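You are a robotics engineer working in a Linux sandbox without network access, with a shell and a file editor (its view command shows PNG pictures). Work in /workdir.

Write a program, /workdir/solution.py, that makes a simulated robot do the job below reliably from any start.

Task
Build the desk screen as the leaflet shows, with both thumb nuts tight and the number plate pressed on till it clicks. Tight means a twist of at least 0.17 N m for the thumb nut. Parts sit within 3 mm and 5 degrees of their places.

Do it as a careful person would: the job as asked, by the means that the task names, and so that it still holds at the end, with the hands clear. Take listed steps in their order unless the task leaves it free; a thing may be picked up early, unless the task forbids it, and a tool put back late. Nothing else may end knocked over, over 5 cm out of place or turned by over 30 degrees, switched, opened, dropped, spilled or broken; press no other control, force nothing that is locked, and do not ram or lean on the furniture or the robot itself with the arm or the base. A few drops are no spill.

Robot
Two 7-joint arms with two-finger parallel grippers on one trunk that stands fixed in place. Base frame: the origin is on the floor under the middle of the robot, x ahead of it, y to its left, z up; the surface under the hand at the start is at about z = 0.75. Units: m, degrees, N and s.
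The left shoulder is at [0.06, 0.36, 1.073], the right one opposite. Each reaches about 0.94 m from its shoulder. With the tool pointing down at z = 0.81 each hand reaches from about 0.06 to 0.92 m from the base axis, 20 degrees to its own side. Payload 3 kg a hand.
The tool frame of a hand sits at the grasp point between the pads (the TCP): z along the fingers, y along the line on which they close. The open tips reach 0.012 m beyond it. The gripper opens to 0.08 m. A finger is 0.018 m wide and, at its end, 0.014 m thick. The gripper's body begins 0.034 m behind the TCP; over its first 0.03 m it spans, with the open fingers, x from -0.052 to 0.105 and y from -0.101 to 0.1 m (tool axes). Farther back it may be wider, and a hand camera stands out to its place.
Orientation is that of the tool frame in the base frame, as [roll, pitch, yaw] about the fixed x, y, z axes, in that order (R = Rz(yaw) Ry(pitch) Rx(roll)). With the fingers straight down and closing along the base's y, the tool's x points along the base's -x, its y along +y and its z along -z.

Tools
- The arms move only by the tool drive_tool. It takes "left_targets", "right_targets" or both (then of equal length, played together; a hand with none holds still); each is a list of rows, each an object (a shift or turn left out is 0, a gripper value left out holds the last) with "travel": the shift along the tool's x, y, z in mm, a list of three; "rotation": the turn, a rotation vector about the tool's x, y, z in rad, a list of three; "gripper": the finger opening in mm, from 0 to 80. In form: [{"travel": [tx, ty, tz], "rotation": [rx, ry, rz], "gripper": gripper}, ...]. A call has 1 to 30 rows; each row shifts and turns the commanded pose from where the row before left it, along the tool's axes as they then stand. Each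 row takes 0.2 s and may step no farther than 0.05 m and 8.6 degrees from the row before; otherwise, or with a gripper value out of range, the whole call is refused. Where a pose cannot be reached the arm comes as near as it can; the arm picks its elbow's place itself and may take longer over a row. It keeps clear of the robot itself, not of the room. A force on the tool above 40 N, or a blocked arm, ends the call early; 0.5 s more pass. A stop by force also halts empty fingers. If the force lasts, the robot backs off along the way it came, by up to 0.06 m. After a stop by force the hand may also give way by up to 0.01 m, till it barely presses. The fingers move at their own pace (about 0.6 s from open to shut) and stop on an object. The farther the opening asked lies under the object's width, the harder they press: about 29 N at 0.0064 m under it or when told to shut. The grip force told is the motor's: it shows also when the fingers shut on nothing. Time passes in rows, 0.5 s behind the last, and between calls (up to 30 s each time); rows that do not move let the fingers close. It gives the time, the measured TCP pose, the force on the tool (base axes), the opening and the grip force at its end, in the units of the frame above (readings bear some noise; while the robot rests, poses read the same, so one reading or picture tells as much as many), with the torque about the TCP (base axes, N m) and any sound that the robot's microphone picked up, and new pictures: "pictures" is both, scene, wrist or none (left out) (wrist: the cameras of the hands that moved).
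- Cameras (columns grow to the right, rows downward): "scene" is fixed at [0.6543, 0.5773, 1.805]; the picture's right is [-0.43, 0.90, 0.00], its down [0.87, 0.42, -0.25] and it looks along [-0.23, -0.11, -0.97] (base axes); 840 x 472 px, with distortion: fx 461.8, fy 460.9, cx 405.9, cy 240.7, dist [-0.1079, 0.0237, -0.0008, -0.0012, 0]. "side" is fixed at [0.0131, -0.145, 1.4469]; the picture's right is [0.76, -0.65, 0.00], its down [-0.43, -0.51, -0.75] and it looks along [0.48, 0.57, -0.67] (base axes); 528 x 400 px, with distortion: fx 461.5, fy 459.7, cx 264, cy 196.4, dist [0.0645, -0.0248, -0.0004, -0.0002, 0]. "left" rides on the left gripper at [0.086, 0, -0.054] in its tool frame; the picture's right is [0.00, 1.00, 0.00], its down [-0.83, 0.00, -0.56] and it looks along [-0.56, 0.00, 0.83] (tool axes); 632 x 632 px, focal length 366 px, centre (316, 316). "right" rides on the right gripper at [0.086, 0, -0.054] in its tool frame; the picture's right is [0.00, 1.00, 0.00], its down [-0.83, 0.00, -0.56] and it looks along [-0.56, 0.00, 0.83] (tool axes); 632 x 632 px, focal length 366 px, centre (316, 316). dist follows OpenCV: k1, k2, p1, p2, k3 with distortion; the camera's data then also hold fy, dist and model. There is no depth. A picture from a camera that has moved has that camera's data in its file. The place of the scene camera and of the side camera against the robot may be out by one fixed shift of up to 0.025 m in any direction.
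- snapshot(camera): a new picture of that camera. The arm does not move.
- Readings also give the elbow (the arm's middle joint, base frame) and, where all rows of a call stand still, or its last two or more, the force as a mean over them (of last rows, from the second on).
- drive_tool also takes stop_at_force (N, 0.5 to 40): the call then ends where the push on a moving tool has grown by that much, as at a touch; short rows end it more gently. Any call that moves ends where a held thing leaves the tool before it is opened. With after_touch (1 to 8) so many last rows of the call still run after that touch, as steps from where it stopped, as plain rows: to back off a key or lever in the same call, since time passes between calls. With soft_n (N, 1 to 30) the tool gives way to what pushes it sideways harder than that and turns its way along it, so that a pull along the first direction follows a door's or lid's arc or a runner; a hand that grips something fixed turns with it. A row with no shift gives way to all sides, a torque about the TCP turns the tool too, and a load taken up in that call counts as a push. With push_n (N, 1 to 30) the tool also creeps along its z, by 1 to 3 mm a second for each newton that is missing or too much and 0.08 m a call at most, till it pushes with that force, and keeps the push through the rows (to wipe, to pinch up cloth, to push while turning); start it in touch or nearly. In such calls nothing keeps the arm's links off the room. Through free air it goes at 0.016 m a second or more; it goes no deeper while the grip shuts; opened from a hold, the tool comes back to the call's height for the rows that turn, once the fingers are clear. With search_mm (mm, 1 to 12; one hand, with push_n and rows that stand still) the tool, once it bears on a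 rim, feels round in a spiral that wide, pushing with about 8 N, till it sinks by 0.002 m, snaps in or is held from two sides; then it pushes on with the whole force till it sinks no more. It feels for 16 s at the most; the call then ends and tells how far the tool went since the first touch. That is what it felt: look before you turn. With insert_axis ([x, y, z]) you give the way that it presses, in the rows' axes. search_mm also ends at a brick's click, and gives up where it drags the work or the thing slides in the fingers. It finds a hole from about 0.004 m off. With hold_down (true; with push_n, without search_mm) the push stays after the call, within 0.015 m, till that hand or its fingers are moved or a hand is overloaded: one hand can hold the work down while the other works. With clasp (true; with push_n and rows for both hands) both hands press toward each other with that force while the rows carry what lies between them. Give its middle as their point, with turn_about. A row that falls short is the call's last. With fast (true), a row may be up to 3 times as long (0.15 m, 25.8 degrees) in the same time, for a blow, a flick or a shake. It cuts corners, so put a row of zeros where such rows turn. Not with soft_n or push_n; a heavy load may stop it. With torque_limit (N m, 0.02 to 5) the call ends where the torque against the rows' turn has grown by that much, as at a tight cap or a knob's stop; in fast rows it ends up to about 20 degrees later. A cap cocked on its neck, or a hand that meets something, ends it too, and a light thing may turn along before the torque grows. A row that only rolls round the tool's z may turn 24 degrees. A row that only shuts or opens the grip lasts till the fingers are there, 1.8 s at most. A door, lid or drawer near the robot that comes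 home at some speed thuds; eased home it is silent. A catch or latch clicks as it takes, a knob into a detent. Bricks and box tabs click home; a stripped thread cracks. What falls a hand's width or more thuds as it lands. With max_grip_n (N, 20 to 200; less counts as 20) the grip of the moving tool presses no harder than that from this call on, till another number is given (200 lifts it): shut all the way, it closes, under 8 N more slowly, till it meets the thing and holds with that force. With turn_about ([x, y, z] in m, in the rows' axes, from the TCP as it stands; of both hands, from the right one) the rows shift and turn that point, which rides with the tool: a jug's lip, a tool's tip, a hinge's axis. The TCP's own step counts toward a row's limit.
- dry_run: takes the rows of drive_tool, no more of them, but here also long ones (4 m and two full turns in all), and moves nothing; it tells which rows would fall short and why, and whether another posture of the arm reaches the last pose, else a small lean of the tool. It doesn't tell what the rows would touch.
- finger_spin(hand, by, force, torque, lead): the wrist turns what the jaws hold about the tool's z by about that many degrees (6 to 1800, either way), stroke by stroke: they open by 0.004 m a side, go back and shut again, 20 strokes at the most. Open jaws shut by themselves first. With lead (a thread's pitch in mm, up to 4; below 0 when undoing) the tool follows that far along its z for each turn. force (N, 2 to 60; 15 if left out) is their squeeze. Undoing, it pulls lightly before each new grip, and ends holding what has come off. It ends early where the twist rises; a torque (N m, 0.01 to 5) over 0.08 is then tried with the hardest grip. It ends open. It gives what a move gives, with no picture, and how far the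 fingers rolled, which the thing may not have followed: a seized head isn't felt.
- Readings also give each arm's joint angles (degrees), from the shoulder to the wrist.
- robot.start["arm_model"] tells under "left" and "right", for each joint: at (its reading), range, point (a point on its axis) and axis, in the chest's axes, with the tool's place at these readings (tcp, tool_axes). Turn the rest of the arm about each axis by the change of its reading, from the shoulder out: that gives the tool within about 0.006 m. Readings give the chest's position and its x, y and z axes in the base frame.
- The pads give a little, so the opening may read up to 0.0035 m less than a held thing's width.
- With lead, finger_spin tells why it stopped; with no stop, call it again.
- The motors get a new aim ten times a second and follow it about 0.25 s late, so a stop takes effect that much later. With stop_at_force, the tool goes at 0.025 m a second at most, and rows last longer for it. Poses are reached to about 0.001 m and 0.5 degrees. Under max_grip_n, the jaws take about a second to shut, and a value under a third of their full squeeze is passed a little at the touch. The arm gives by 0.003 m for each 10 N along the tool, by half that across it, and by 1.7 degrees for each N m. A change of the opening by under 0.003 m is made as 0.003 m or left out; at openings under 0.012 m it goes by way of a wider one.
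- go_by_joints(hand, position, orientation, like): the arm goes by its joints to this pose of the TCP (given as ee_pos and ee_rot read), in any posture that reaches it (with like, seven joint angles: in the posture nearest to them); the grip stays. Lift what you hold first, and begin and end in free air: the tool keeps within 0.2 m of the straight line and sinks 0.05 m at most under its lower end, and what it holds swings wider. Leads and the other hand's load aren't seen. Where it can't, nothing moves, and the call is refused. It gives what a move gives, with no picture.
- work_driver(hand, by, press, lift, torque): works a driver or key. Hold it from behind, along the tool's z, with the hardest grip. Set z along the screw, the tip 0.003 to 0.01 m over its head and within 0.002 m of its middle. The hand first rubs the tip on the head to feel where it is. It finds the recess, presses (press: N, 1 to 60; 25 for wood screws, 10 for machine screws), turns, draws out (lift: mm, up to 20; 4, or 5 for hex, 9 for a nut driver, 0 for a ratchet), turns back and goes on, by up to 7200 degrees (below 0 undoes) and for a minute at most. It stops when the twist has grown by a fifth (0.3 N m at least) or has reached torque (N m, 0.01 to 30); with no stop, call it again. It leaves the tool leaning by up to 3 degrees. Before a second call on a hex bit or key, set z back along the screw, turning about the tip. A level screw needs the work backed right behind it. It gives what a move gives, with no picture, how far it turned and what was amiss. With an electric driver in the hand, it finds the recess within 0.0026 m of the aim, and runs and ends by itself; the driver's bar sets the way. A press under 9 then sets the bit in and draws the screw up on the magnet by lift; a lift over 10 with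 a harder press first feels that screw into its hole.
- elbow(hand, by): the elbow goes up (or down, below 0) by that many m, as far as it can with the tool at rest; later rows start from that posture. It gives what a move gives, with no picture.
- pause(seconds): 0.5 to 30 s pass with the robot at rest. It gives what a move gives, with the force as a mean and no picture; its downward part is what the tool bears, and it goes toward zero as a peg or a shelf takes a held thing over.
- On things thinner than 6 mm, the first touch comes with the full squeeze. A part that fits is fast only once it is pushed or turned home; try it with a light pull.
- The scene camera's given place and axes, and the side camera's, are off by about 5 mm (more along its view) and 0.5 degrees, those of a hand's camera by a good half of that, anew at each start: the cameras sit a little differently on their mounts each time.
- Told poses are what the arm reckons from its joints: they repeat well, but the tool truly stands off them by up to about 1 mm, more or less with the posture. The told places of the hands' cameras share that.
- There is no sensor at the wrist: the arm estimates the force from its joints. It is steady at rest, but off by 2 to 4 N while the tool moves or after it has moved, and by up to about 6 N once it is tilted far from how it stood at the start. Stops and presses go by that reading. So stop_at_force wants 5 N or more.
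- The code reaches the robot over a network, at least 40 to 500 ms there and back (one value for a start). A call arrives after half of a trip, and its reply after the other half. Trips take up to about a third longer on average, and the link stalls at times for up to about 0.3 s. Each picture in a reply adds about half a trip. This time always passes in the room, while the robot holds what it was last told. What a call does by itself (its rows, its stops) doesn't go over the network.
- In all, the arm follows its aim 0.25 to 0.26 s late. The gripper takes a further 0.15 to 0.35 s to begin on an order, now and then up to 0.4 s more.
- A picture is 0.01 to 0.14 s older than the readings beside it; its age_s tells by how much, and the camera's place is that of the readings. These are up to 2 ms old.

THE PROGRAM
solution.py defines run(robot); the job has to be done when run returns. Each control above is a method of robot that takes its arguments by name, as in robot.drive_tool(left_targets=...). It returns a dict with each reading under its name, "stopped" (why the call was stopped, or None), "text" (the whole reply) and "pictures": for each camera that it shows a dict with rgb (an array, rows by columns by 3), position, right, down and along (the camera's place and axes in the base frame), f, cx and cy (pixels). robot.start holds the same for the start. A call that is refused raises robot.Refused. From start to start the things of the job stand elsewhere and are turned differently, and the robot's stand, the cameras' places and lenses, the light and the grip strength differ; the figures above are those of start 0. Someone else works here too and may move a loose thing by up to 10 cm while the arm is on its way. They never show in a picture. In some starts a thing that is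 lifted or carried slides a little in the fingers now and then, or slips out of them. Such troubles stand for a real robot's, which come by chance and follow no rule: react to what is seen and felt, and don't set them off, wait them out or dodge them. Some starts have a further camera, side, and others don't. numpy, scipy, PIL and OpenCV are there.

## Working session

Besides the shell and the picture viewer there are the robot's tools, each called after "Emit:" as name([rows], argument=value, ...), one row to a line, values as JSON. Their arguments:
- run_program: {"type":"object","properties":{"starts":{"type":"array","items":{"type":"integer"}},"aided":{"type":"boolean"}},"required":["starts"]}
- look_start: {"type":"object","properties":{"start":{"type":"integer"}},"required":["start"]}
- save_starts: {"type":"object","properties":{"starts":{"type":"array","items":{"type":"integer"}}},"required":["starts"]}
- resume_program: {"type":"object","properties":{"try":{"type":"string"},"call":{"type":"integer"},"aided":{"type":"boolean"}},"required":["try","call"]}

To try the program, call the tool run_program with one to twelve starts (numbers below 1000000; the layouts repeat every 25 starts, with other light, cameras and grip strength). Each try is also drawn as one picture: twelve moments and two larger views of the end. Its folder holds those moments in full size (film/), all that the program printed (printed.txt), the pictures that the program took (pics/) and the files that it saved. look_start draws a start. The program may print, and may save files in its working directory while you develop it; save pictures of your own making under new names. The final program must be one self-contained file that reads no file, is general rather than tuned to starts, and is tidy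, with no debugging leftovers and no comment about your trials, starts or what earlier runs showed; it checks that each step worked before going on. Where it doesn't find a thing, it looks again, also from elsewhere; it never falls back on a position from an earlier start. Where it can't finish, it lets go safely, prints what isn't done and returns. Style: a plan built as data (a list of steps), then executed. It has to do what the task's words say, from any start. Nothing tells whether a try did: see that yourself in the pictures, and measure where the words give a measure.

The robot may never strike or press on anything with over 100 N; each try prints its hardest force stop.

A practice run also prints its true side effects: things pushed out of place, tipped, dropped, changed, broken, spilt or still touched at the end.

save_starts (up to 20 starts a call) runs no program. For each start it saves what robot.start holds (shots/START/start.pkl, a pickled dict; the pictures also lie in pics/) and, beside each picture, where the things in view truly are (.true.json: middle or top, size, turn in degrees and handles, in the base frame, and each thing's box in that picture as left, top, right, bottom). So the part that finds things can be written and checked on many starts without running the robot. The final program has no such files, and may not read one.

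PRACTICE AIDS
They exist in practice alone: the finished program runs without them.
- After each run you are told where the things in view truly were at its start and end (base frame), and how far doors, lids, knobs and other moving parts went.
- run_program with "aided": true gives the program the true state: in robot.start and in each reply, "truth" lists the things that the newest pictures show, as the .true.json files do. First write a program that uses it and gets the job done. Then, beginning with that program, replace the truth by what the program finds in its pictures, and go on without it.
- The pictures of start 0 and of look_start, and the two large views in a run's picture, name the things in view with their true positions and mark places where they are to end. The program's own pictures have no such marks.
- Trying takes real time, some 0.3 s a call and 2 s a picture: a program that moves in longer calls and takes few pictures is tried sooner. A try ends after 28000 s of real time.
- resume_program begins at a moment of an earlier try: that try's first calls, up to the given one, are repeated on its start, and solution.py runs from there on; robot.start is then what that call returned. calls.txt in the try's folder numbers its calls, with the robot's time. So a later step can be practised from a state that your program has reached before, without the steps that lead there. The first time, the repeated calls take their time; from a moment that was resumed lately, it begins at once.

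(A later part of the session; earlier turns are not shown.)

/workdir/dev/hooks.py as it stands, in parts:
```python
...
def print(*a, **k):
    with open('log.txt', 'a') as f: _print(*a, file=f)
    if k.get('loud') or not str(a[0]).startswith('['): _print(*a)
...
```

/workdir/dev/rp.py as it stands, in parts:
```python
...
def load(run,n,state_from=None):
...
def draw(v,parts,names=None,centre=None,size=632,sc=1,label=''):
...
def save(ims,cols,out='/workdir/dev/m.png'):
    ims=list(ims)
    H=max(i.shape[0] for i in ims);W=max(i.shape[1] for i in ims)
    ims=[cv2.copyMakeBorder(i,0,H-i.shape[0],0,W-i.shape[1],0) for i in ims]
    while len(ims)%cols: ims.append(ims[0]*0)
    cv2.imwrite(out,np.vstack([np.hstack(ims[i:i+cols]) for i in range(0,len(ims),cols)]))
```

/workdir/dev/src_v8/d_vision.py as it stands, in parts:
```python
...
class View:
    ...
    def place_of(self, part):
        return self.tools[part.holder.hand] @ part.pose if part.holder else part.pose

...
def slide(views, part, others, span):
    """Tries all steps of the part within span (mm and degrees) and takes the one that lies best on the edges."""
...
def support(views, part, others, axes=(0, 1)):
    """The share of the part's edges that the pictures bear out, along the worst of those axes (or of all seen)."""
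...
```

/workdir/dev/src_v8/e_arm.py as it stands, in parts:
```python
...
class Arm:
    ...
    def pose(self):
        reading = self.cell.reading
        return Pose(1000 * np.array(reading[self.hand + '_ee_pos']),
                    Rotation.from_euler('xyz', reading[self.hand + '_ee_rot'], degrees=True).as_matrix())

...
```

```bash
cd /workdir; for d in runs/044_*; do echo "$d troubles $(grep -c TROUBLE $d/log.txt) exc $(grep -c EXCEPTION $d/log.txt) torque-stops $(grep 'twist (24' $d/log.txt | grep -c 'the torque') heard: $(grep -io 'heard: [a-z ,]*' $d/log.txt | tr '\n' ' ')"; done; awk '/STEP lay the top/,/STEP screw the first/' runs/044_start323/log.txt | grep -v "locate.*HELD\|settle\|TRANSFER" | cut -c1-200 | head -70
```

```text
runs/044_start312 troubles 1 exc 0 torque-stops 2 heard: heard: snap  
runs/044_start313 troubles 3 exc 0 torque-stops 2 heard: heard: snap  
runs/044_start314 troubles 1 exc 0 torque-stops 2 heard: heard: snap  
runs/044_start315 troubles 1 exc 0 torque-stops 2 heard: heard: snap  
runs/044_start316 troubles 0 exc 0 torque-stops 2 heard: heard: snap  
runs/044_start317 troubles 0 exc 0 torque-stops 2 heard: heard: snap  
runs/044_start318 troubles 0 exc 0 torque-stops 2 heard: heard: snap  
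runs/044_start319 troubles 0 exc 0 torque-stops 2 heard: heard: snap  
runs/044_start320 troubles 2 exc 0 torque-stops 2 heard: heard: snap  
runs/044_start321 troubles 2 exc 0 torque-stops 2 heard: heard: snap  
runs/044_start322 troubles 1 exc 0 torque-stops 2 heard: heard: snap  
runs/044_start323 troubles 4 exc 0 torque-stops 2 heard: heard: snap  
[ 572.9 #169] STEP lay the top rail over the studs True 0
[ 582.8 #171] locate second post  [67] q0.67 moved [ 0.18  0.03  0.3  -0.2   0.23  1.1 ] [358.24 -27.34 761.73] y6.84 t0.40
[ 592.4 #173] locate first thumb nut  [68] q0.55 moved [ 0.63  1.14  0.37  0.06 -0.01 -0.  ] [ 683.16 -226.07  772.2 ] y10.56 t0.00
[ 592.4 #173] locate first thumb nut  [68] q0.54 moved [ 0.65  1.13  0.23 -0.   -0.   -0.  ] [ 683.18 -226.08  772.23] y10.56 t0.00
[ 592.4 #173] locate first thumb nut  [68] q0.53 moved [ 0.44  1.19 -0.76  0.   -0.    0.  ] [ 682.93 -226.06  772.24] y12.06 t0.00
[ 592.4 #173] locate first thumb nut  [68] q0.57 moved [ 0.43  1.16 -0.78 -0.   -0.   -0.  ] [ 682.99 -226.1   772.22] y9.06 t0.00
[ 592.4 #173] locate first thumb nut  [68] q0.54 moved [ 0.48  1.12  1.17 -0.   -0.    0.  ] [ 683.02 -226.12  772.17] y10.56 t0.00
[ 596.0 #174] locate first thumb nut  [69] q0.64 moved [-0.4   0.36  0.05  0.   -0.    0.  ] [ 682.54 -225.81  772.27] y9.06 t0.00
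[ 599.1 #175] feel False miss [ 0.11 -0.2  -0.02  0.07  0.21  0.24] F [-1.  -0.4  1.3] T [0.04, -0.03, 0.08] q [  8  40   4 106  -4  35   6]
[ 600.5 #176] grip 0 24.1 42.7 [-1.  -0.2  0.6]
[ 603.3 #177] feel False miss [ 0.31  0.7   0.28 -0.1  -0.02 -0.16] F [-0.4 -0.8  0.5] T [-0.09, -0.01, -0.19] q [  8  36   4 107  -4  37   6]
[ 603.3 #177] slid_by first thumb nut 0.4
[ 617.8 #180] has_slid True
[ 639.2 #185] TEXT stopped in row 9 (right hand): the force on the tool changed by as much as was asked; the commanded pose now lies on the row's line, as far along as the tool got ('r', array([ 683.1
[ 639.2 #185] feel True miss [ 0.3   0.23  5.6   0.02 -0.1   0.04] F [-0.7  0.2  0.3] T [0.04, 0.0, 0.11] q [  7  39   5 106  -6  35   7]
[ 640.6 #186] grip 38 38.199999999999996 0.0 [-0.7  0.2  0.4]
[ 642.4 #187] TROUBLE Trouble the first thumb nut has to be taken anew
While trying to screw the first thumb nut tight: the first thumb nut has to be taken anew
[ 647.3 #188] weigh fittings board 72 q0.94 [ 612.43 -232.53  749.71] y10.42 t0.02
[ 647.3 #188] locate first thumb nut  [72] q0.94 moved [-0.1  -0.45 -0.02  0.   -0.    0.03] [ 682.71 -228.2   771.98] y10.45 t0.00
[ 647.3 #188] locate first thumb nut  [72] q0.00 moved [0. 0. 0. 0. 0. 0.] [ 593.99 -244.1   772.  ] y-90.00 t0.00
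[ 647.3 #188] locate first thumb nut  [72] q0.92 moved [ 0.12 -0.27 -0.01  0.    0.    0.08] [ 682.72 -228.22  771.99] y-89.92 t0.00
[ 647.3 #188] locate first thumb nut  [72] q0.31 moved [ 0.27 -0.18 -0.05 -0.    0.    0.  ] [ 630.81 -185.37  771.95] y-90.00 t0.00
[ 647.3 #188] locate first thumb nut  [72] q0.32 moved [-0.67 -1.19  0.01 -0.    0.    0.1 ] [ 705.81 -171.43  772.01] y-89.90 t0.00
[ 647.3 #188] locate first thumb nut  [72] q0.33 moved [ 3.87 -1.25  0.    0.   -0.    0.  ] [ 564.74 -178.96  772.  ] y-90.00 t0.00
[ 647.3 #188] locate first thumb nut  [72] q0.20 moved [ 0.99 -2.08  0.02 -0.    0.    0.03] [ 703.91 -149.09  772.02] y-89.97 t0.00
[ 647.3 #188] locate first thumb nut  [72] q0.62 moved [-0.22  0.31 -0.01 -0.    0.   -0.  ] [ 571.3  -194.88  771.99] y-90.00 t0.00
[ 647.3 #188] locate first thumb nut  [72] q0.17 moved [ 0.8  -4.34 -0.01 -0.    0.   -0.01] [ 625.66 -162.9   771.99] y-90.01 t0.00
[ 654.1 #189] locate second post  [73] q0.62 moved [ 1.48 -0.25  0.17  0.34 -0.13 -1.12] [359.73 -27.42 761.91] y5.72 t0.24
[ 663.7 #191] locate first thumb nut  [74] q0.56 moved [ 0.73  1.19  0.28 -0.   -0.   -0.  ] [ 683.21 -226.9   772.26] y10.45 t0.00
[ 663.7 #191] locate first thumb nut  [74] q0.56 moved [ 0.73  1.19  0.26 -0.   -0.   -0.  ] [ 683.21 -226.9   772.26] y10.45 t0.00
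[ 663.7 #191] locate first thumb nut  [74] q0.59 moved [ 0.89  1.21 -0.77 -0.   -0.   -0.  ] [ 683.33 -226.84  772.23] y11.95 t0.00
[ 663.7 #191] locate first thumb nut  [74] q0.54 moved [ 0.83  1.22 -0.79  0.   -0.    0.  ] [ 683.33 -226.87  772.21] y8.95 t0.00
[ 663.7 #191] locate first thumb nut  [74] q0.57 moved [ 0.93  1.22  1.14  0.   -0.    0.  ] [ 683.4  -226.83  772.14] y10.45 t0.00
[ 667.3 #192] locate first thumb nut  [75] q0.70 moved [-0.14  0.71  0.08  0.   -0.   -0.  ] [ 683.04 -226.17  772.31] y11.95 t0.00
[ 670.5 #193] feel False miss [ 0.17 -0.56  0.27 -0.08 -0.12 -0.15] F [0.2 0.9 1.5] T [-0.1, 0.0, 0.19] q [  6  40   6 106  -7  35   5]
[ 671.9 #194] grip 0 23.0 43.7 [0.2 0.8 1.6]
[ 674.7 #195] feel False miss [-0.23 -0.16  0.07 -0.08 -0.12  0.35] F [-0.2 -0.1  0.6] T [0.02, 0.08, -0.14] q [  6  36   7 107  -7  37   4]
[ 674.7 #195] slid_by first thumb nut -0.6
[ 689.0 #198] has_slid True
[ 708.1 #202] TEXT stopped in row 8 (right hand): the force on the tool changed by as much as was asked; the commanded pose now lies on the row's line, as far along as the tool got ('r', array([ 683.6
[ 708.1 #202] feel True miss [ 0.22  0.23  7.8  -0.14  0.18 -0.25] F [-0.8 -0.2  1.5] T [0.05, -0.1, -0.11] q [  5  39   8 106  -8  36   6]
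[ 709.2 #203] grip 38 37.8 0.0 [-0.7 -0.2  1.2]
[ 711.0 #204] TROUBLE Trouble the first thumb nut has to be taken anew
While trying to screw the first thumb nut tight: the first thumb nut has to be taken anew
[ 716.3 #205] weigh fittings board 78 q0.94 [ 612.57 -232.57  749.83] y10.35 t0.02
[ 716.3 #205] locate first thumb nut  [78] q0.89 moved [ 0.21 -1.2  -0.04 -0.   -0.   -0.17] [ 683.29 -229.    771.96] y10.18 t0.00
[ 716.3 #205] locate first thumb nut  [78] q0.00 moved [0. 0. 0. 0. 0. 0.] [ 594.33 -243.84  772.  ] y-90.00 t0.00
[ 716.3 #205] locate first thumb nut  [78] q0.92 moved [ 0.16 -0.01 -0.05  0.    0.   -0.17] [ 683.31 -228.99  771.95] y-90.17 t0.00
[ 716.3 #205] locate first thumb nut  [78] q0.33 moved [ 0.25  0.07 -0.02  0.   -0.    0.38] [ 631.4  -187.08  771.98] y-89.62 t0.00
[ 716.3 #205] locate first thumb nut  [78] q0.33 moved [ 0.78 -2.79 -0.02 -0.    0.    0.23] [ 706.54 -173.62  771.98] y-89.77 t0.00
[ 716.3 #205] locate first thumb nut  [78] q0.35 moved [ 0.65 -1.09 -0.    0.   -0.   -0.  ] [ 569.24 -194.49  772.  ] y-90.00 t0.00
[ 716.3 #205] locate first thumb nut  [78] q0.33 moved [-0.94 -0.37  0.01 -0.    0.    0.12] [ 565.96 -171.9   772.01] y-89.88 t0.00
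[ 716.3 #205] locate first thumb nut  [78] q0.45 moved [-2.12  0.23 -0.    0.   -0.   -0.  ] [ 539.56 -197.72  772.  ] y-90.00 t0.00
[ 716.3 #205] locate first thumb nut  [78] q0.41 moved [-0.32  2.47 -0.01  0.   -0.    0.01] [ 776.8  -271.52  771.99] y-89.99 t0.00
[ 723.0 #206] locate second post  [79] q0.72 moved [-1.51  0.3  -0.09 -0.15  0.1  -0.13] [358.2  -27.27 761.81] y5.59 t0.24
[ 732.6 #208] locate first thumb nut  [80] q0.53 moved [ 1.08  1.5   0.3  -0.    0.    0.  ] [ 684.09 -227.33  772.26] y10.18 t0.00
[ 732.6 #208] locate first thumb nut  [80] q0.54 moved [ 1.08  1.5   0.27 -0.   -0.   -0.  ] [ 684.09 -227.33  772.27] y10.18 t0.00
[ 732.6 #208] locate first thumb nut  [80] q0.53 moved [ 1.19  1.53 -0.71 -0.    0.   -0.  ] [ 684.15 -227.26  772.29] y11.68 t0.00
[ 732.6 #208] locate first thumb nut  [80] q0.62 moved [ 0.79  1.56 -0.63  0.   -0.   -0.  ] [ 683.84 -227.34  772.37] y8.68 t0.00
[ 736.5 #209] locate first thumb nut  [81] q0.67 moved [-0.53  0.71 -0.03 -0.   -0.    0.  ] [ 683.2  -226.72  772.33] y8.68 t0.00
[ 741.8 #211] feel False miss [-0.13  0.44 -0.27  0.11 -0.08 -0.08] F [ 0.1 -0.6  1.2] T [0.03, -0.04, 0.07] q [  7  40   6 106  -6  34   7]
[ 743.1 #212] grip 0 23.0 42.6 [ 0.  -0.6  1.4]
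[ 745.9 #213] feel False miss [-0.33 -0.36 -0.17  0.11 -0.08 -0.08] F [-0.3 -0.5 -0.1] T [0.05, -0.03, -0.1] q [  6  36   6 107  -6  37   7]
[ 745.9 #213] slid_by first thumb nut -0.1
[ 760.4 #216] has_slid True
[ 784.2 #222] TEXT stopped in row 9 (right hand): the force on the tool changed by as much as was asked; the commanded pose now lies on the row's line, as far along as the tool got ('r', array([ 684.1
[ 784.2 #222] feel True miss [ 0.35  0.26  4.3   0.1   0.02 -0.08] F [0.2 0.4 1.4] T [-0.05, 0.13, 0.03] q [  6  39   6 106  -6  35   8]
[ 785.6 #223] grip 38 38.199999999999996 0.0 [0.2 0.3 1.3]
[ 787.3 #224] TROUBLE Trouble the first thumb nut has to be taken anew
```

```bash
cd /workdir && cat dev/rp.py; awk '/STEP lay the top/,/STEP screw the second/' runs/044_start323/log.txt | grep  "has_slid\|thread\|STEP\|grip 0" | cut -c1-200; cat src/d_vision.py
```

```text
"""offline replay helpers: load(run, n) -> view, parts"""
import sys,pickle,glob,copy
for f in 'a_geom b_shape c_kit d_vision'.split(): exec(open(f'/workdir/src/{f}.py').read())
np.set_printoptions(precision=2,suppress=True,linewidth=200)
class A:
    def __init__(s,h): s.hand=h; s.mount=CAMERA
def rdir(run): return glob.glob(f'/workdir/runs/{int(run):03d}_*')[0] if str(run).isdigit() else run
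def load(run,n,state_from=None):
    d=pickle.load(open(f'{rdir(run)}/v{n:03d}.pkl','rb'))
    pic=dict(d['pic']); pic['rgb']=cv2.imread(f'{rdir(run)}/v{n:03d}.png')[:,:,::-1]
    arms={h:A(h) for h in HANDS}; a=arms[d['hand']]; a.mount=Pose(*d['mount'])
    v=View(pic,a,{h:Pose(*t) for h,t in d['tools'].items()},d['opening']); v.id=n; v.truth=d['truth']
    st=d['state'] if state_from is None else pickle.load(open(f'{rdir(run)}/v{state_from:03d}.pkl','rb'))['state']
    parts=new_kit()
    for k,(pose,floor,holder,fitted,board) in st.items():
        p=parts[k]; p.pose=None if pose is None else Pose(*pose); p.floor=floor; p.holder=arms.get(holder); p.fitted=fitted; p.board=board
    return v,parts
def draw(v,parts,names=None,centre=None,size=632,sc=1,label=''):
    known=[p for p in parts.values() if p.pose is not None]
    im=v.image[:,:,::-1]
    if centre is None: c=np.array([316,316.])
    elif len(centre)==3: c=v.pixels(v.camera().inv(np.array([centre],float)))[0]
    else: c=np.array(centre,float)
    c=np.rint(c).astype(int); o=c-size//2
    im=cv2.copyMakeBorder(im,1000,1000,1000,1000,0)[o[1]+1000:o[1]+1000+size,o[0]+1000:o[0]+1000+size]
    im=np.clip(im*235/max(1,np.percentile(im,99.5)),0,255).astype(np.uint8)
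    im=cv2.resize(im,None,fx=sc,fy=sc,interpolation=cv2.INTER_CUBIC)
    for p in known:
        if names is not None and p.name not in names: continue
        O=Outline(v,p,known)
        if len(O)==0: continue
        off,cl=O.match(2.5)
        for px,f,k in zip(O.pixels,off,cl):
            q=((px-o+0.5)*sc-0.5)*16
            cv2.circle(im,(int(q[0]),int(q[1])),20,(0,255,0) if (k>0.3 and abs(f)<1) else (0,0,255),-1,cv2.LINE_AA,4)
    im=im[::-1,::-1].copy()
    cv2.putText(im,f'{v.id} {label}',(4,16),0,0.5,(0,255,255),1)
    return im
def save(ims,cols,out='/workdir/dev/m.png'):
    ims=list(ims)
    H=max(i.shape[0] for i in ims);W=max(i.shape[1] for i in ims)
    ims=[cv2.copyMakeBorder(i,0,H-i.shape[0],0,W-i.shape[1],0) for i in ims]
    while len(ims)%cols: ims.append(ims[0]*0)
    cv2.imwrite(out,np.vstack([np.hstack(ims[i:i+cols]) for i in range(0,len(ims),cols)]))
[ 572.9 #169] STEP lay the top rail over the studs True 0
[ 600.5 #176] grip 0 24.1 42.7 [-1.  -0.2  0.6]
[ 617.8 #180] has_slid True
[ 671.9 #194] grip 0 23.0 43.7 [0.2 0.8 1.6]
[ 689.0 #198] has_slid True
[ 743.1 #212] grip 0 23.0 42.6 [ 0.  -0.6  1.4]
[ 760.4 #216] has_slid True
[ 820.8 #232] grip 0 23.0 42.8 [-1.3 -0.1  1.8]
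[ 837.8 #236] has_slid False
[ 850.7 #241] thread_takes True [353.6 -26.4 991.5]
[1006.2 #245] grip 0 23.0 42.9 [-0.3  1.1 -0.4]
[1013.2 #249] STEP screw the first thumb nut tight True 3
[1038.2 #255] grip 0 24.1 43.2 [-0.4 -0.9  1.2]
[1058.2 #260] has_slid False
[1067.2 #263] thread_takes True [659.9   6.8 989.1]
[1233.1 #267] grip 0 23.0 43.1 [-0.4  0.3 -0.3]
[1240.2 #271] STEP screw the second thumb nut tight True 0


# ---------------------------------------------------------------- seeing

class View:
    """A picture with the place that it was taken from."""

    def __init__(self, picture, arm=None, tools=None, opening=0.0):
        self.arm, self.tools, self.opening = arm, tools or {}, opening
        self.focal = vec(picture['f'], picture.get('fy', picture['f']))
        self.centre = vec(picture['cx'], picture['cy']) - 0.5
        image = np.ascontiguousarray(picture['rgb'][..., :3])
        if picture.get('dist') is not None:
            lens = np.array([[self.focal[0], 0, self.centre[0]], [0, self.focal[1], self.centre[1]], [0, 0, 1]])
            image = cv2.undistort(image, lens, np.array(picture['dist'], float))
        self.image = image.astype(np.float32) * np.float32(150 / max(np.percentile(image, 90), 1))
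        axes = np.array([picture['right'], picture['down'], picture['along']], float).T
        self.told = Pose(1000 * np.array(picture['position']), Rotation.from_matrix(axes).as_matrix())
        self.shift, self.error, self.rivals = Pose(), np.zeros(6), []
        rows, columns = np.mgrid[20:image.shape[0] - 20:25, 20:image.shape[1] - 20:25]
        spots = np.c_[columns.ravel(), rows.ravel()]
        self.grain = max(0.5, np.percentile(self.contrast(spots, np.tile((1.0, 0), (len(spots), 1)), 2)[1], 40))

    def camera(self, riding=False):
        """The camera's pose; riding: as it stands to things in the hand."""
        if self.arm is None:
            return self.told
        camera = self.tools[self.arm.hand] @ self.arm.mount
        return camera if riding else self.shift @ camera.stepped(self.error)

    def place_of(self, part):
        return self.tools[part.holder.hand] @ part.pose if part.holder else part.pose

    def pixels(self, local):
        return local[:, :2] / np.maximum(local[:, 2:], 1e-3) * self.focal + self.centre

    def inside(self, local, border=6):
        uv, (height, width) = self.pixels(local), self.image.shape[:2]
        return (local[:, 2] > 20) & (uv > border).all(1) & (uv < (width - border, height - border)).all(1)

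    def contrast(self, pixels, normals, reach):
        """The picture's gradient across each edge point, at offsets of up to reach pixels."""
        offsets = np.arange(-reach - 3, reach + 3.01, 0.5)
        along = normals[:, ::-1] * (-1, 1)
        profile = 0
        for k in (-1.5, 0, 1.5):
            at = (pixels[:, None] + k * along[:, None] + offsets[None, :, None] * normals[:, None]).astype(np.float32)
            profile = profile + cv2.remap(self.image, at, None, cv2.INTER_CUBIC, borderMode=cv2.BORDER_REPLICATE) / 3
        slope = gaussian_filter1d(profile, 1.2, axis=1, order=1)
        return offsets[4:-4], 2 * np.sqrt((slope ** 2).mean(2))[:, 4:-4]

    def clearness(self, contrast):
        """From 0 for the picture's grain to 1 for a plain edge."""
        return np.clip((contrast / self.grain - 2) / 4, 0, 1)

    @cached_property
    def wood(self):
        """From 0 to 1: how much each pixel has the colour of the boards."""
        smooth = cv2.GaussianBlur(self.image, (0, 0), 1.0) + 6
        redness = np.log(smooth[..., 0] / smooth[..., 1])
        lit = smooth[..., 1] > 60
        return np.clip((redness - np.median(redness[lit]) - 0.09) / 0.08, 0, 1)

    def plan(self, image, corner, size, scale, height):
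        """An image of this view drawn as a map of the level plane at that height, and where it is known."""
        rows, columns = np.mgrid[:size[1], :size[0]]
        ground = np.c_[corner[:2] + scale * np.c_[columns.ravel(), rows.ravel()], np.full(rows.size, height)]
        local = self.camera().inv(ground)
        known = self.inside(local)
        if self.arm:
            mount = self.arm.mount
            known[known] = ~hand_blind(round(self.opening)).hides(mount.p, mount(local[known]), grow=1.5)
        at = np.clip(self.pixels(local), -10, 5000).reshape(size[1], size[0], 2).astype(np.float32)
        return cv2.remap(image, at, None, cv2.INTER_LINEAR), known.reshape(size[1], size[0])


class Outline:
    """The edge points of a part that a view should show, and how they move in it with the poses."""

    def __init__(self, view, part, others):
        self.view = view
        self.riding = part.holder is not None and part.holder is view.arm
        camera, pose = view.camera(self.riding), view.place_of(part)
        in_camera = camera.inv @ pose
        points, tangents = part.shape.edges(in_camera.inv.p)
        local = in_camera(points)
        keep = view.inside(local)
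        for other in {part, *others}:
            if keep.any() and other.pose is not None:
                to_other = view.place_of(other).inv @ camera
                keep[keep] = ~other.shape.hides(to_other.p, to_other(local[keep]), -0.1 if other is part else 0.3)
        if view.arm and part.name != 'pads':
            mount = view.arm.mount
            keep[keep] = ~hand_blind(round(view.opening)).hides(mount.p, mount(local[keep]), grow=0.8)
        for hand, tool in view.tools.items():
            if view.arm is None or hand != view.arm.hand:
                to_hand = tool.inv @ camera
                opening = part.width if part.holder else 80
                keep[keep] = ~hand_shape(opening).hides(to_hand.p, to_hand(local[keep]), 1.0)
        run = view.pixels(in_camera(points + 0.1 * tangents)) - view.pixels(local)
        keep &= np.linalg.norm(run, axis=1) > 0.025 * view.focal[0] / np.maximum(local[:, 2], 1)
        self.points, self.local = points[keep], local[keep]
        self.pixels, self.normals = view.pixels(self.local), unit(run[keep])[:, ::-1] * (-1, 1)
        depth, across = self.local[:, 2:], self.normals * view.focal
        slope = np.c_[across / depth, -(across * self.local[:, :2]).sum(1, keepdims=True) / depth ** 2]
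        own = slope @ in_camera.R
        self.by_part = np.c_[own, np.radians(np.cross(self.points - pivot_of(part), own))]
        self.by_camera = -np.c_[slope, np.radians(np.cross(self.local, slope))]

    def __len__(self):
        return len(self.points)

    def unclaimed(self, offsets):
        """For each point and offset: 1, or less where an edge of another part is due."""
        claimed = np.zeros((len(self), len(offsets)))
        for rival in self.view.rivals:
            apart = rival.pixels[None] - self.pixels[:, None]
            across = (apart * self.normals[:, None]).sum(2)
            beside = ((apart ** 2).sum(2) - across ** 2 < 64) & (np.abs(across) < offsets[-1] + 3)
            i, j = np.nonzero(beside & (np.abs(self.normals @ rival.normals.T) > 0.97))
            np.maximum.at(claimed, i, np.exp(-((offsets - across[i, j, None]) / 1.8) ** 4))
        return 1 - 0.85 * claimed

    def match(self, reach):
        """For each point the offset of the nearest edge in the picture, and how clear that edge is."""
        offsets, contrast = self.view.contrast(self.pixels, self.normals, reach)
        mid, before, after = contrast[:, 1:-1], contrast[:, :-2], contrast[:, 2:]
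        free = self.unclaimed(offsets[1:-1])
        liking = free * np.minimum(mid, 12 * self.view.grain) * np.exp(-0.5 * (offsets[1:-1] / (0.6 * reach)) ** 2)
        liking[(mid <= before) | (mid < after)] = 0
        best = np.arange(len(self)), liking.argmax(1)
        a, b, c = before[best], mid[best], after[best]
        offset = offsets[1:-1][best[1]] + np.clip(0.25 * (a - c) / np.minimum(a - 2 * b + c, -1e-6), -0.5, 0.5)
        return offset, self.view.clearness(b) * free[best] * (liking[best] > 0)


def pivot_of(part):
    """The point of a part that it turns about: where it is held, else where it stands."""
    return part.pose.inv.p if part.holder else np.zeros(3)


def outlines(views, part, others):
    return [o for o in (Outline(view, part, others) for view in views) if len(o) >= 4]


def expectation(part, views):
    """The pose that a part's support or the pads give it, and how firmly (mm and degrees, along its own axes)."""
    if part.holder:
        across = 0.4 if any(view.arm is part.holder for view in views) else 1e-3
        return part.pose, vec(4, across, 4, across, 4, across)
    return part.upright, vec(5, 5, 0.6, part.lean, min(part.lean, 0.3), 5)


def slide(views, part, others, span):
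    """Tries all steps of the part within span (mm and degrees) and takes the one that lies best on the edges."""
    seen = outlines(views, part, others)
    if not seen:
        return
    slopes = np.concatenate([o.by_part for o in seen])
    sharpness = np.percentile(np.abs(slopes), 90, axis=0)
    counts = np.minimum(np.ceil(np.array(span) * sharpness / 1.2), 14).astype(int)
    steps = np.array(list(itertools.product(*(np.linspace(-s, s, 2 * n + 1) * (n > 0) for s, n in zip(span, counts)))))
    score = -0.02 * len(slopes) * ((steps / np.maximum(span, 1e-6)) ** 2).sum(1)
    for o in seen:
        shifts = steps @ o.by_part.T
        reach = int(min(np.abs(shifts).max() + 2, 60))
        offsets, contrast = o.view.contrast(o.pixels, o.normals, reach)
        fit = gaussian_filter1d(np.tanh(contrast / (10 * o.view.grain)) * o.unclaimed(offsets), 1.0, axis=1)
        index = np.clip(np.rint((shifts - offsets[0]) * 2).astype(int), 0, len(offsets) - 1)
        score += fit[np.arange(len(o)), index] @ rarity(o.by_part, slopes)
    part.pose = part.pose.stepped(steps[score.argmax()], pivot_of(part))


def rarity(slopes, among):
    """Weights that let the few edges across a long part count beside the many along it."""
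    share = unit(among[:, :3]) ** 2
    return unit(slopes[:, :3]) ** 2 @ (1 / np.sqrt(3 * share.mean(0) + 0.05))


def refine(views, parts, others, reaches=(3, 2.5, 2, 1.5), calibrate=None):
    """Least squares of the parts' poses on the edges; with calibrate, of that arm's camera mount too."""
    priors = [(p.pose, np.full(6, 1e-3)) if p.name == 'pads' else expectation(p, views) for p in parts]
    size = 6 * (len(parts) + len(views) + 1)
    for reach in reaches:
        normal, pull = np.zeros((size, size)), np.zeros(size)
        for (i, part), (j, view) in itertools.product(enumerate(parts), enumerate(views, len(parts))):
            o = Outline(view, part, others)
            if len(o) < 4:
                continue
            offset, clear = o.match(reach)
            weight = 2.0 * clear / (1 + (offset / (0.3 * reach)) ** 2)
            slopes = np.zeros((len(o), size))
            slopes[:, 6 * i:6 * i + 6] = o.by_part
            slopes[:, 6 * j:6 * j + 6] = 0 if o.riding else o.by_camera
            slopes[:, -6:] = o.by_camera if calibrate else 0
            normal += slopes.T @ (slopes * weight[:, None])
            pull += slopes.T @ (weight * offset)
        now = [*(p.pose.step_from(mean, pivot_of(p)) for p, (mean, _) in zip(parts, priors)),
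               *(view.error for view in views), calibrate.mount.step_from(CAMERA) if calibrate else np.zeros(6)]
        spread = [*(s for _, s in priors), *[np.repeat((0.15, 0.03), 3)] * len(views), np.repeat((3.0, 0.35), 3)]
        firmness = np.concatenate(spread) ** -2.0
        steps = np.linalg.solve(normal + np.diag(firmness), pull - firmness * np.concatenate(now)).reshape(-1, 6)
        for part, step in zip(parts, steps):
            part.pose = part.pose.stepped(step, pivot_of(part))
        for view, step in zip(views, steps[len(parts):]):
            view.error = view.error + step
        if calibrate:
            calibrate.mount = calibrate.mount.stepped(steps[-1])
    for view in views:
        view.error = view.error * (len(views) > 1)


def support(views, part, others, axes=(0, 1)):
    """The share of the part's edges that the pictures bear out, along the worst of those axes (or of all seen)."""
    found, wanted = np.zeros(3), np.zeros(3)
    for o in outlines(views, part, others):
        offset, clear = o.match(2.5)
        share = unit(o.by_part[:, :3]) ** 2
        found += (np.minimum(2 * clear, 1) * np.exp(-(offset / 1.1) ** 4)) @ share
        wanted += share.sum(0)
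    return (found / (wanted + 1.0))[list(axes) or wanted >= min(8.0, wanted.max())].min()


def locate(views, part, others, span=(4, 4, 0, 0, 0, 1.5), axes=(0, 1)):
    """Fits a part that lies near its believed pose, and tells how well the pictures bear that out."""
    for view in views:
        view.rivals = [o for other in others if other is not part for o in outlines([view], other, others)]
    slide(views, part, others, span)
    refine(views, [part], others)
    for view in views:
        view.rivals = []
    return support(views, part, others, axes)


def peaks(scores, corner, scale, yaws, count, apart):
    """The best separate places in a stack of score maps, one map a yaw: (score, x, y, yaw)."""
    best, which = scores.max(0), scores.argmax(0)
    found = []
    for _ in range(count):
        row, column = np.unravel_index(best.argmax(), best.shape)
        found.append((best[row, column], corner[0] + scale * column, corner[1] + scale * row, yaws[which[row, column]]))
        cv2.circle(best, (int(column), int(row)), int(apart / scale), -1e9, -1)
    return found


def wooden_boards(views, low, high, scale=5.0):
    """Likely places of the two boards between the corners low and high, by their colour."""
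    size = np.ceil((high - low) / scale).astype(int) + 1
    wood, known = np.zeros(size[::-1], np.float32), np.zeros(size[::-1], bool)
    for view in views:
        colour, shown = view.plan(view.wood, low, size, scale, TABLE + BOARD_TOP)
        wood, known = np.maximum(wood, colour * shown), known | shown
    evidence = (wood - 0.25 * known).astype(np.float32)
    half = int(215 / scale)
    y, x = scale * np.mgrid[-half:half + 1, -half:half + 1]
    yaws, scores = np.arange(-90, 90, 3.0), []
    for a in np.radians(yaws):
        beyond = np.maximum(np.abs(x * np.cos(a) + y * np.sin(a)) - 163, np.abs(y * np.cos(a) - x * np.sin(a)) - 81)
        mask = np.where(beyond < 0, 1.0, np.where(beyond < 25, -1.0, 0)) / (beyond < 0).sum()
        scores.append(cv2.filter2D(evidence, -1, mask.astype(np.float32), borderType=cv2.BORDER_CONSTANT))
    return [p[1:] for p in peaks(np.array(scores), low, scale, yaws, 4, 200) if p[0] > 0.04]


def likely_places(view, shape, floor, around, radius, count=8):
    """Likely places of an upright shape within radius of a point, by its edges as seen from above."""
    reach = shape.ball[1]
    scale = 2.0 if reach > 100 else 1.0
    level = (np.abs(shape.tangents[:, 2]) < 0.1) & (shape.points[:, 2] > 3)
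    level &= ~shape.hides(vec(0, 0, 1e5), shape.points + 0.3 * EZ)
    points, tangents = shape.points[level], shape.tangents[level]
    weights = rarity(tangents, tangents)
    half, wide = int(reach / scale) + 2, int(radius / scale)
    corner = around[:2] - scale * (half + wide)
    period = {NUT: 1, POST: 360, PLATE.on_side: 360}.get(shape, 180)
    yaws = np.arange(-90, period - 90, min(6.0, 110 / reach * scale))
    scores = np.zeros((len(yaws), 2 * wide + 1, 2 * wide + 1), np.float32)
    heights = np.rint(points[:, 2] / 4)
    for height in np.unique(heights):
        at = heights == height
        image, known = view.plan(view.image, corner, [2 * (half + wide) + 1] * 2, scale, floor + points[at, 2].mean())
        image = cv2.GaussianBlur(image, (0, 0), 0.7)
        doubled = ((cv2.Sobel(image, -1, 1, 0) + 1j * cv2.Sobel(image, -1, 0, 1)) ** 2).mean(2) / 64
        doubled *= cv2.erode(known.astype(np.uint8), np.ones((5, 5))) / (np.abs(doubled) + (4 * view.grain) ** 2)
        field = cv2.GaussianBlur(np.dstack([doubled.real, doubled.imag]).astype(np.float32), (0, 0), 0.8)
        for k, yaw in enumerate(yaws):
            spot = np.rint(points[at] @ turn(EZ, yaw).T / scale).astype(int) + half
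            angle = 2 * (np.arctan2(tangents[at, 1], tangents[at, 0]) + np.radians(yaw))
            template = np.zeros((2 * half + 1, 2 * half + 1, 2), np.float32)
            np.add.at(template, (spot[:, 1], spot[:, 0]), -np.c_[np.cos(angle), np.sin(angle)] * weights[at, None])
            scores[k] += cv2.matchTemplate(field, template, cv2.TM_CCORR)
    return [flat(x, y, floor, yaw) for _, x, y, yaw in peaks(scores, corner + scale * half, scale, yaws, count, 12)]


def calibrate_by_pads(view):
    """Sets a hand camera's mount from where its picture shows the finger pads."""
    arm = view.arm
    pads, found = Part('pads', pad_outline(view.opening), pose=Pose(), holder=arm), []
    for start in itertools.product((-5, 0, 5), (-5, 0, 5), range(-15, 16, 5)):
        arm.mount = CAMERA @ Pose(start)
        for span in (5, 1.5):
            slide([view], pads, [], (span, span, span, 0, 0, 0))
            arm.mount, pads.pose = pads.pose.inv @ arm.mount, Pose()
        refine([view], [pads], [], calibrate=arm)
        found.append((support([view], pads, [], ()), arm.mount))
    arm.mount = max(found, key=lambda fit: fit[0])[1]
```

```bash
cd /workdir && cat > dev/t13.py <<'E'
exec(open('/workdir/dev/rp.py').read())
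R='/workdir/runs/044_start323'
ims=[]
for n in (68,69,70,71,76,77,82,83,88,89,93,94):
    v,parts=load(R,n)
    held=[p for p in parts.values() if p.holder]
    known=[p for p in parts.values() if p.pose is not None]
    nut=held[0] if held else parts['first thumb nut']
    was=nut.pose
    m0=support([v],nut,known,())
    if held:
        slide([v],nut,known,(0,0,6,0,0,0))
    m=support([v],nut,known,())
    print(n,bool(held),was.p,round(m0,2),round(m,2),nut.pose.p-was.p)
    nut.pose=was
    c=v.place_of(nut)((0,0,8))
    ims.append(draw(v,parts,[nut.name],c,140,2.2))
save(ims,4)
E
python3 dev/t13.py; sed -n 1,131p src/c_kit.py
```

```text
68 False [ 682.75 -227.31  771.83] 0.37 0.37 [0. 0. 0.]
69 False [ 682.99 -226.1   772.22] 0.55 0.55 [0. 0. 0.]
70 True [-0.19  0.   16.48] 0.36 0.45 [0.   0.   0.43]
71 True [-0.19  0.   16.48] 0.15 0.4 [0.   0.   2.57]
76 True [ 0.05  0.   16.47] 0.36 0.35 [0.   0.   0.43]
77 True [ 0.05  0.   16.47] 0.09 0.48 [0.   0.   2.57]
82 True [-0.08  0.   15.83] 0.29 0.38 [0.   0.   0.86]
83 True [-0.08  0.   15.83] 0.11 0.4 [0.   0.   2.14]
88 True [ 0.3   0.   16.59] 0.15 0.38 [0.   0.   2.14]
89 True [ 0.3   0.   16.59] 0.09 0.52 [0.   0.   2.14]
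93 False [354.07 -26.32 968.24] 0.0 0.0 [0. 0. 0.]


# ---------------------------------------------------------------- the kit (origins at the middle of the underside)

TABLE = 750.0
BOARD_TOP = 22.0
SOCKET_X, SOCKET_FLOOR, BEAM_TOP = 150.0, 12.0, 38.0
POST_TOP, STUD_TOP, STUD_X, GROOVE_X = 196.0, 215.0, -4.0, 7.0
SOCKET = flat(-SOCKET_X, 0, SOCKET_FLOOR)
BOTH = (-1, 1)

FOOT = Shape([block(359, 90, 0, 7.7), block(276.7, 35.9, 1, 37.1),
              *(block(7.35, 35.9, 1, 37.1, x=s * 165.325) for s in BOTH),
              *(block(337.9, 6.3, 1, 37.1, y=s * 14.8) for s in BOTH),
              *(block(23.3, 6.3, 1, 37.1, x=s * SOCKET_X, y=t * 14.8) for s in BOTH for t in BOTH)])
POST = Shape([block(14.4, 21.7, 0, 195.5, x=-3.65), *(block(10.85, 7.35, 0, 195.5, 5.425, s * 7.175) for s in BOTH)],
             [(STUD_X, 0, 2.85, 195.5, 213.8)], spacing=2.5)
PIN_BOARD = Shape([block(291, 5.6, 0, 99.9), block(273.2, 10.8, 7, 93)])
JOINING_RAIL = Shape([*(block(275.9, 2.6, 0, 19.4, y=s * 5.25) for s in BOTH), block(275.9, 8.5, 6, 14),
                      block(291, 6.1, 6, 14)], spacing=2.5)
PANE = Shape([block(291.2, 5.9, 0, 58.8)], spacing=2.5)
TOP_RAIL = Shape([block(334, 22.4, 0, 10)], rings=[(s * x, 0, 10, r) for s in BOTH for x, r in ((154, 3.1), (30, 1.7))])
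NUT = Shape(cylinders=[(0, 0, 12.05, 3.9, 14.7)], rings=[(0, 0, 14.7, 2.9), (0, 0, 3.9, 12.05)])
PLATE = Shape([block(109.3, 5.2, 1, 46.4), block(109.3, 12, 0, 7.1)], spacing=2.5)
FITTINGS_BOARD = Shape([block(329.7, 160, 0, 21.5)], spacing=6)
PANEL_STAND = Shape([block(320, 160, 0, 21.5)], spacing=6)
SCREEN = Shape([block(334, 24, 0, 233)], spacing=12)
PANELS = (PIN_BOARD, JOINING_RAIL, PANE)
ROLLABLE = (JOINING_RAIL, PANE, TOP_RAIL, PLATE)


@dataclass(eq=False)
class Part:
    """A thing on the table. Its pose is in the base frame, or in the tool frame while an arm holds it."""
    name: str
    shape: Shape
    board: str = None       # the board that it comes on
    home: Pose = None       # its place on that board
    place: Pose = None      # its place on the foot; the same with the foot turned half round will do too
    entry: float = 0.0      # how far over that place it meets what guides it
    grasp: float = 0.0      # height of the TCP over its underside
    width: float = 0.0      # its width between the pads
    lean: float = 0.03      # how far from upright it may stand
    pose: Pose = None
    floor: float = TABLE    # height of its underside while it stands
    origin: Pose = None     # where it was picked up
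    holder: object = None
    fitted: bool = False
    strayed: bool = False   # whether it has to be looked for
    toppled: bool = False

    @cached_property
    def rolled(self):
        """The same part lying on its side; of that one, the upright part again."""
        lying = replace(self, shape=self.shape.on_side, grasp=13.5, width=round(self.height), toppled=True)
        lying.rolled = self
        return lying

    @property
    def height(self):
        return self.shape.points[:, 2].max()

    @property
    def upright(self):
        """Its pose if it stood level on its floor."""
        return flat(*self.pose.p[:2], self.floor, self.pose.yaw)

    @property
    def places(self):
        """The two places on the foot that it may take."""
        return [flat(0, 0, 0, flip) @ self.place for flip in (0, 180)]

    def ends(self, height):
        half = self.shape.points[:, 0].max()
        return np.array([(s * half, 0, height) for s in BOTH])


def new_kit():
    fittings, stand = 'fittings board', 'panel stand'
    stud = flat(STUD_X - SOCKET_X, 0, 218)
    parts = [
        Part('foot', FOOT, grasp=26, width=36),
        Part(fittings, FITTINGS_BOARD),
        Part(stand, PANEL_STAND),
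        Part('first post', POST, fittings, flat(30, 45, 4, -90), SOCKET, 26, 186, 22, lean=0.3),
        Part('second post', POST, fittings, flat(110, 45, 4), SOCKET, 26, 186, 22, lean=0.3),
        Part('pin board', PIN_BOARD, stand, flat(0, 50, 4), flat(0, 0, 38), 170, 76, 12, lean=0.3),
        Part('joining rail', JOINING_RAIL, stand, flat(0, -55, BOARD_TOP), flat(0, 0, 132.5), 70, 15, 13),
        Part('frosted pane', PANE, stand, flat(0, -5, 8), flat(0, 0, 146.5), 62, 35, 6, lean=0.3),
        Part('top rail', TOP_RAIL, fittings, flat(0, -55, BOARD_TOP), flat(0, 0, 208), 18, 13.5, 22),
        Part('first thumb nut', NUT, fittings, flat(70, -8, BOARD_TOP), stud, 8, 16, 24),
        Part('second thumb nut', NUT, fittings, flat(-20, -8, BOARD_TOP), stud, 8, 16, 24),
        Part('number plate', PLATE, fittings, flat(-85, 45, BOARD_TOP), flat(0, 0, 218), 8, 21, 5, lean=0.3),
    ]
    return {part.name: part for part in parts}


# ---------------------------------------------------------------- the hand (tool frame)

DOWN = Pose(R=np.diag([-1.0, 1.0, -1.0]))
CAMERA = Pose((86.3, 0, -54.15), turn(EY, -34.23) @ turn(EZ, 90))


@lru_cache(maxsize=None)
def hand_shape(opening):
    """The room that the gripper and its camera take."""
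    fingers = [box for s in BOTH for box in (block(18, 14, -6, 12, y=s * (opening / 2 + 7)),
                                             block(21, 22, -34, -6, y=s * (opening / 2 + 16)))]
    return Shape([*fingers, block(48, 202, -64, -34), block(86, 120, -64, -36, x=-9),
                  block(86, 204, -200, -64, x=-9), block(75, 44, -100, -36, x=68)], spacing=12)


FOREARM = Shape([block(120, 120, 0, 400)], spacing=30)


@lru_cache(maxsize=None)
def hand_blind(opening):
    """What of the gripper stands in its own camera's view."""
    fingers = [box for s in BOTH for box in (block(19, 16, -8, 12, y=s * (opening / 2 + 7.5)),
                                             block(24, 28, -50, -8, y=s * (opening / 2 + 16)))]
    return Shape([*fingers, block(80, 200, -64, -37, x=-8)], drawn=0)


def pad_outline(opening):
    """The clear edges of the dark finger pads."""
    lines = []
    for s in BOTH:
        y = [s * (opening / 2 + depth) for depth in (1, 2, 7, 8, 9.42, 9.26)]
        lines += [((-8.04, y[0], -5.66), (-8.04, y[2], -5.66)), ((8.71, y[1], 9.65), (8.71, y[3], 9.65)),
                  ((8.71, y[4], -5), (8.71, y[5], 10)), ((-8, y[3], -5.66), (8, y[3], -5.66))]
    return Shape(lines=lines, spacing=1.0)Traceback (most recent call last):
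  File "/workdir/dev/t13.py", line 17, in <module>
    ims.append(draw(v,parts,[nut.name],c,140,2.2))
               ~~~~^^^^^^^^^^^^^^^^^^^^^^^^^^^^^^
  File "<string>", line 26, in draw
    return _quantile_unchecked(
        a, q, axis, out, overwrite_input, method, keepdims, weights)
    return _ureduce(a,
                    func=_quantile_ureduce_func,
    ...<5 lines>...
                    overwrite_input=overwrite_input,
                    method=method)
    r = func(a, **kwargs)
    result = _quantile(arr,
                       quantiles=q,
    ...<2 lines>...
                       out=out,
                       weights=wgt)
    slices_having_nans = np.isnan(arr[-1, ...])
                                  ~~~^^^^^^^^^
IndexError: index -1 is out of bounds for axis 0 with size 0
```

View /workdir/dev/m.png

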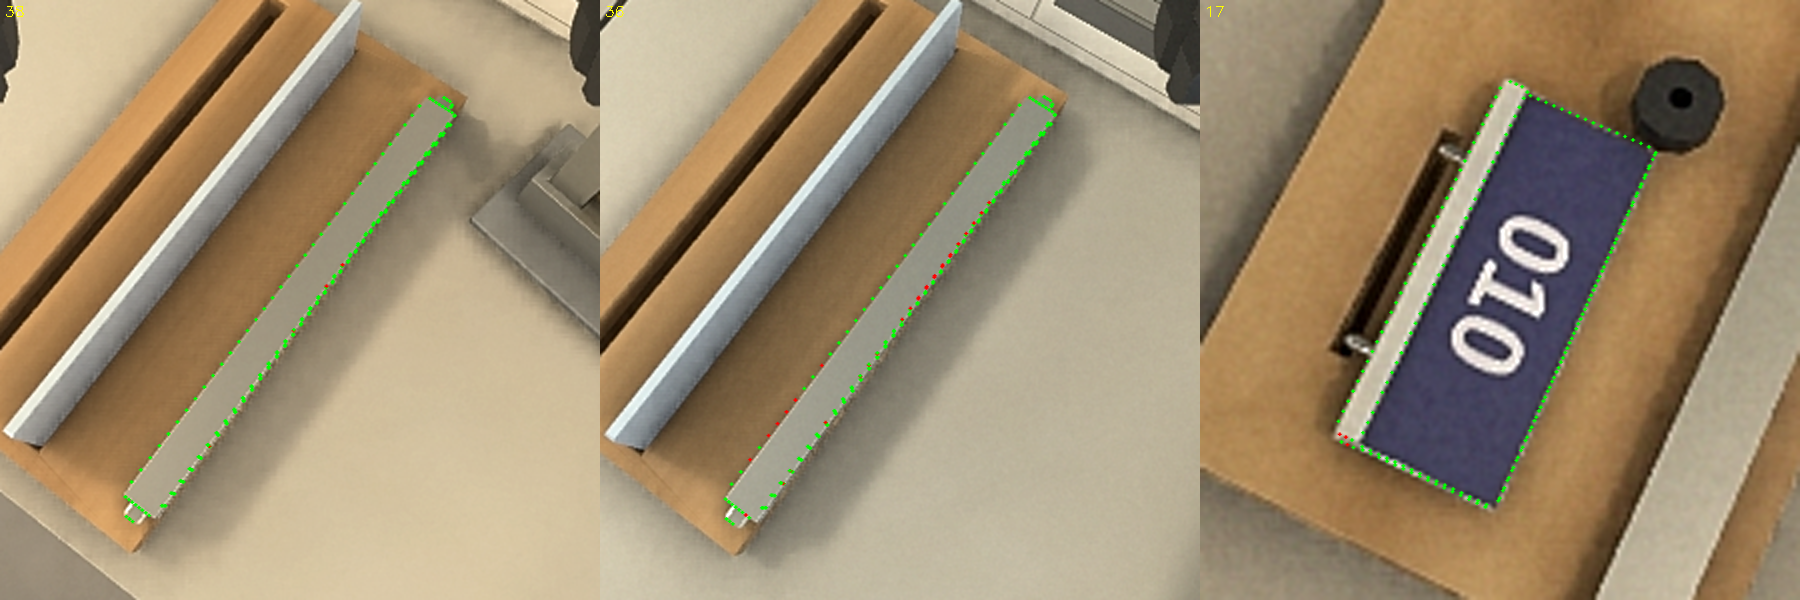

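```bash
cd /workdir && sed -i 's/(68,69,70,71,76,77,82,83,88,89,93,94)/(68,69,70,71,76,77,88,89,94,95)/' dev/t13.py && python3 dev/t13.py | tail -3; grep calibrated runs/044_start323/log.txt
```

```text
89 True [ 0.3   0.   16.59] 0.09 0.52 [0.   0.   2.14]
94 True [ 0.65  0.   15.87] 0.43 0.35 [0.   0.   0.43]
95 True [ 0.65  0.   15.87] 0.31 0.39 [0.   0.   0.43]
[  55.6 #11] calibrated right [-0.11  2.56 -3.36  0.34  0.12 -0.07]
[ 229.8 #62] calibrated left [ 0.92  3.36 -2.51 -0.08  0.19 -0.1 ]
```

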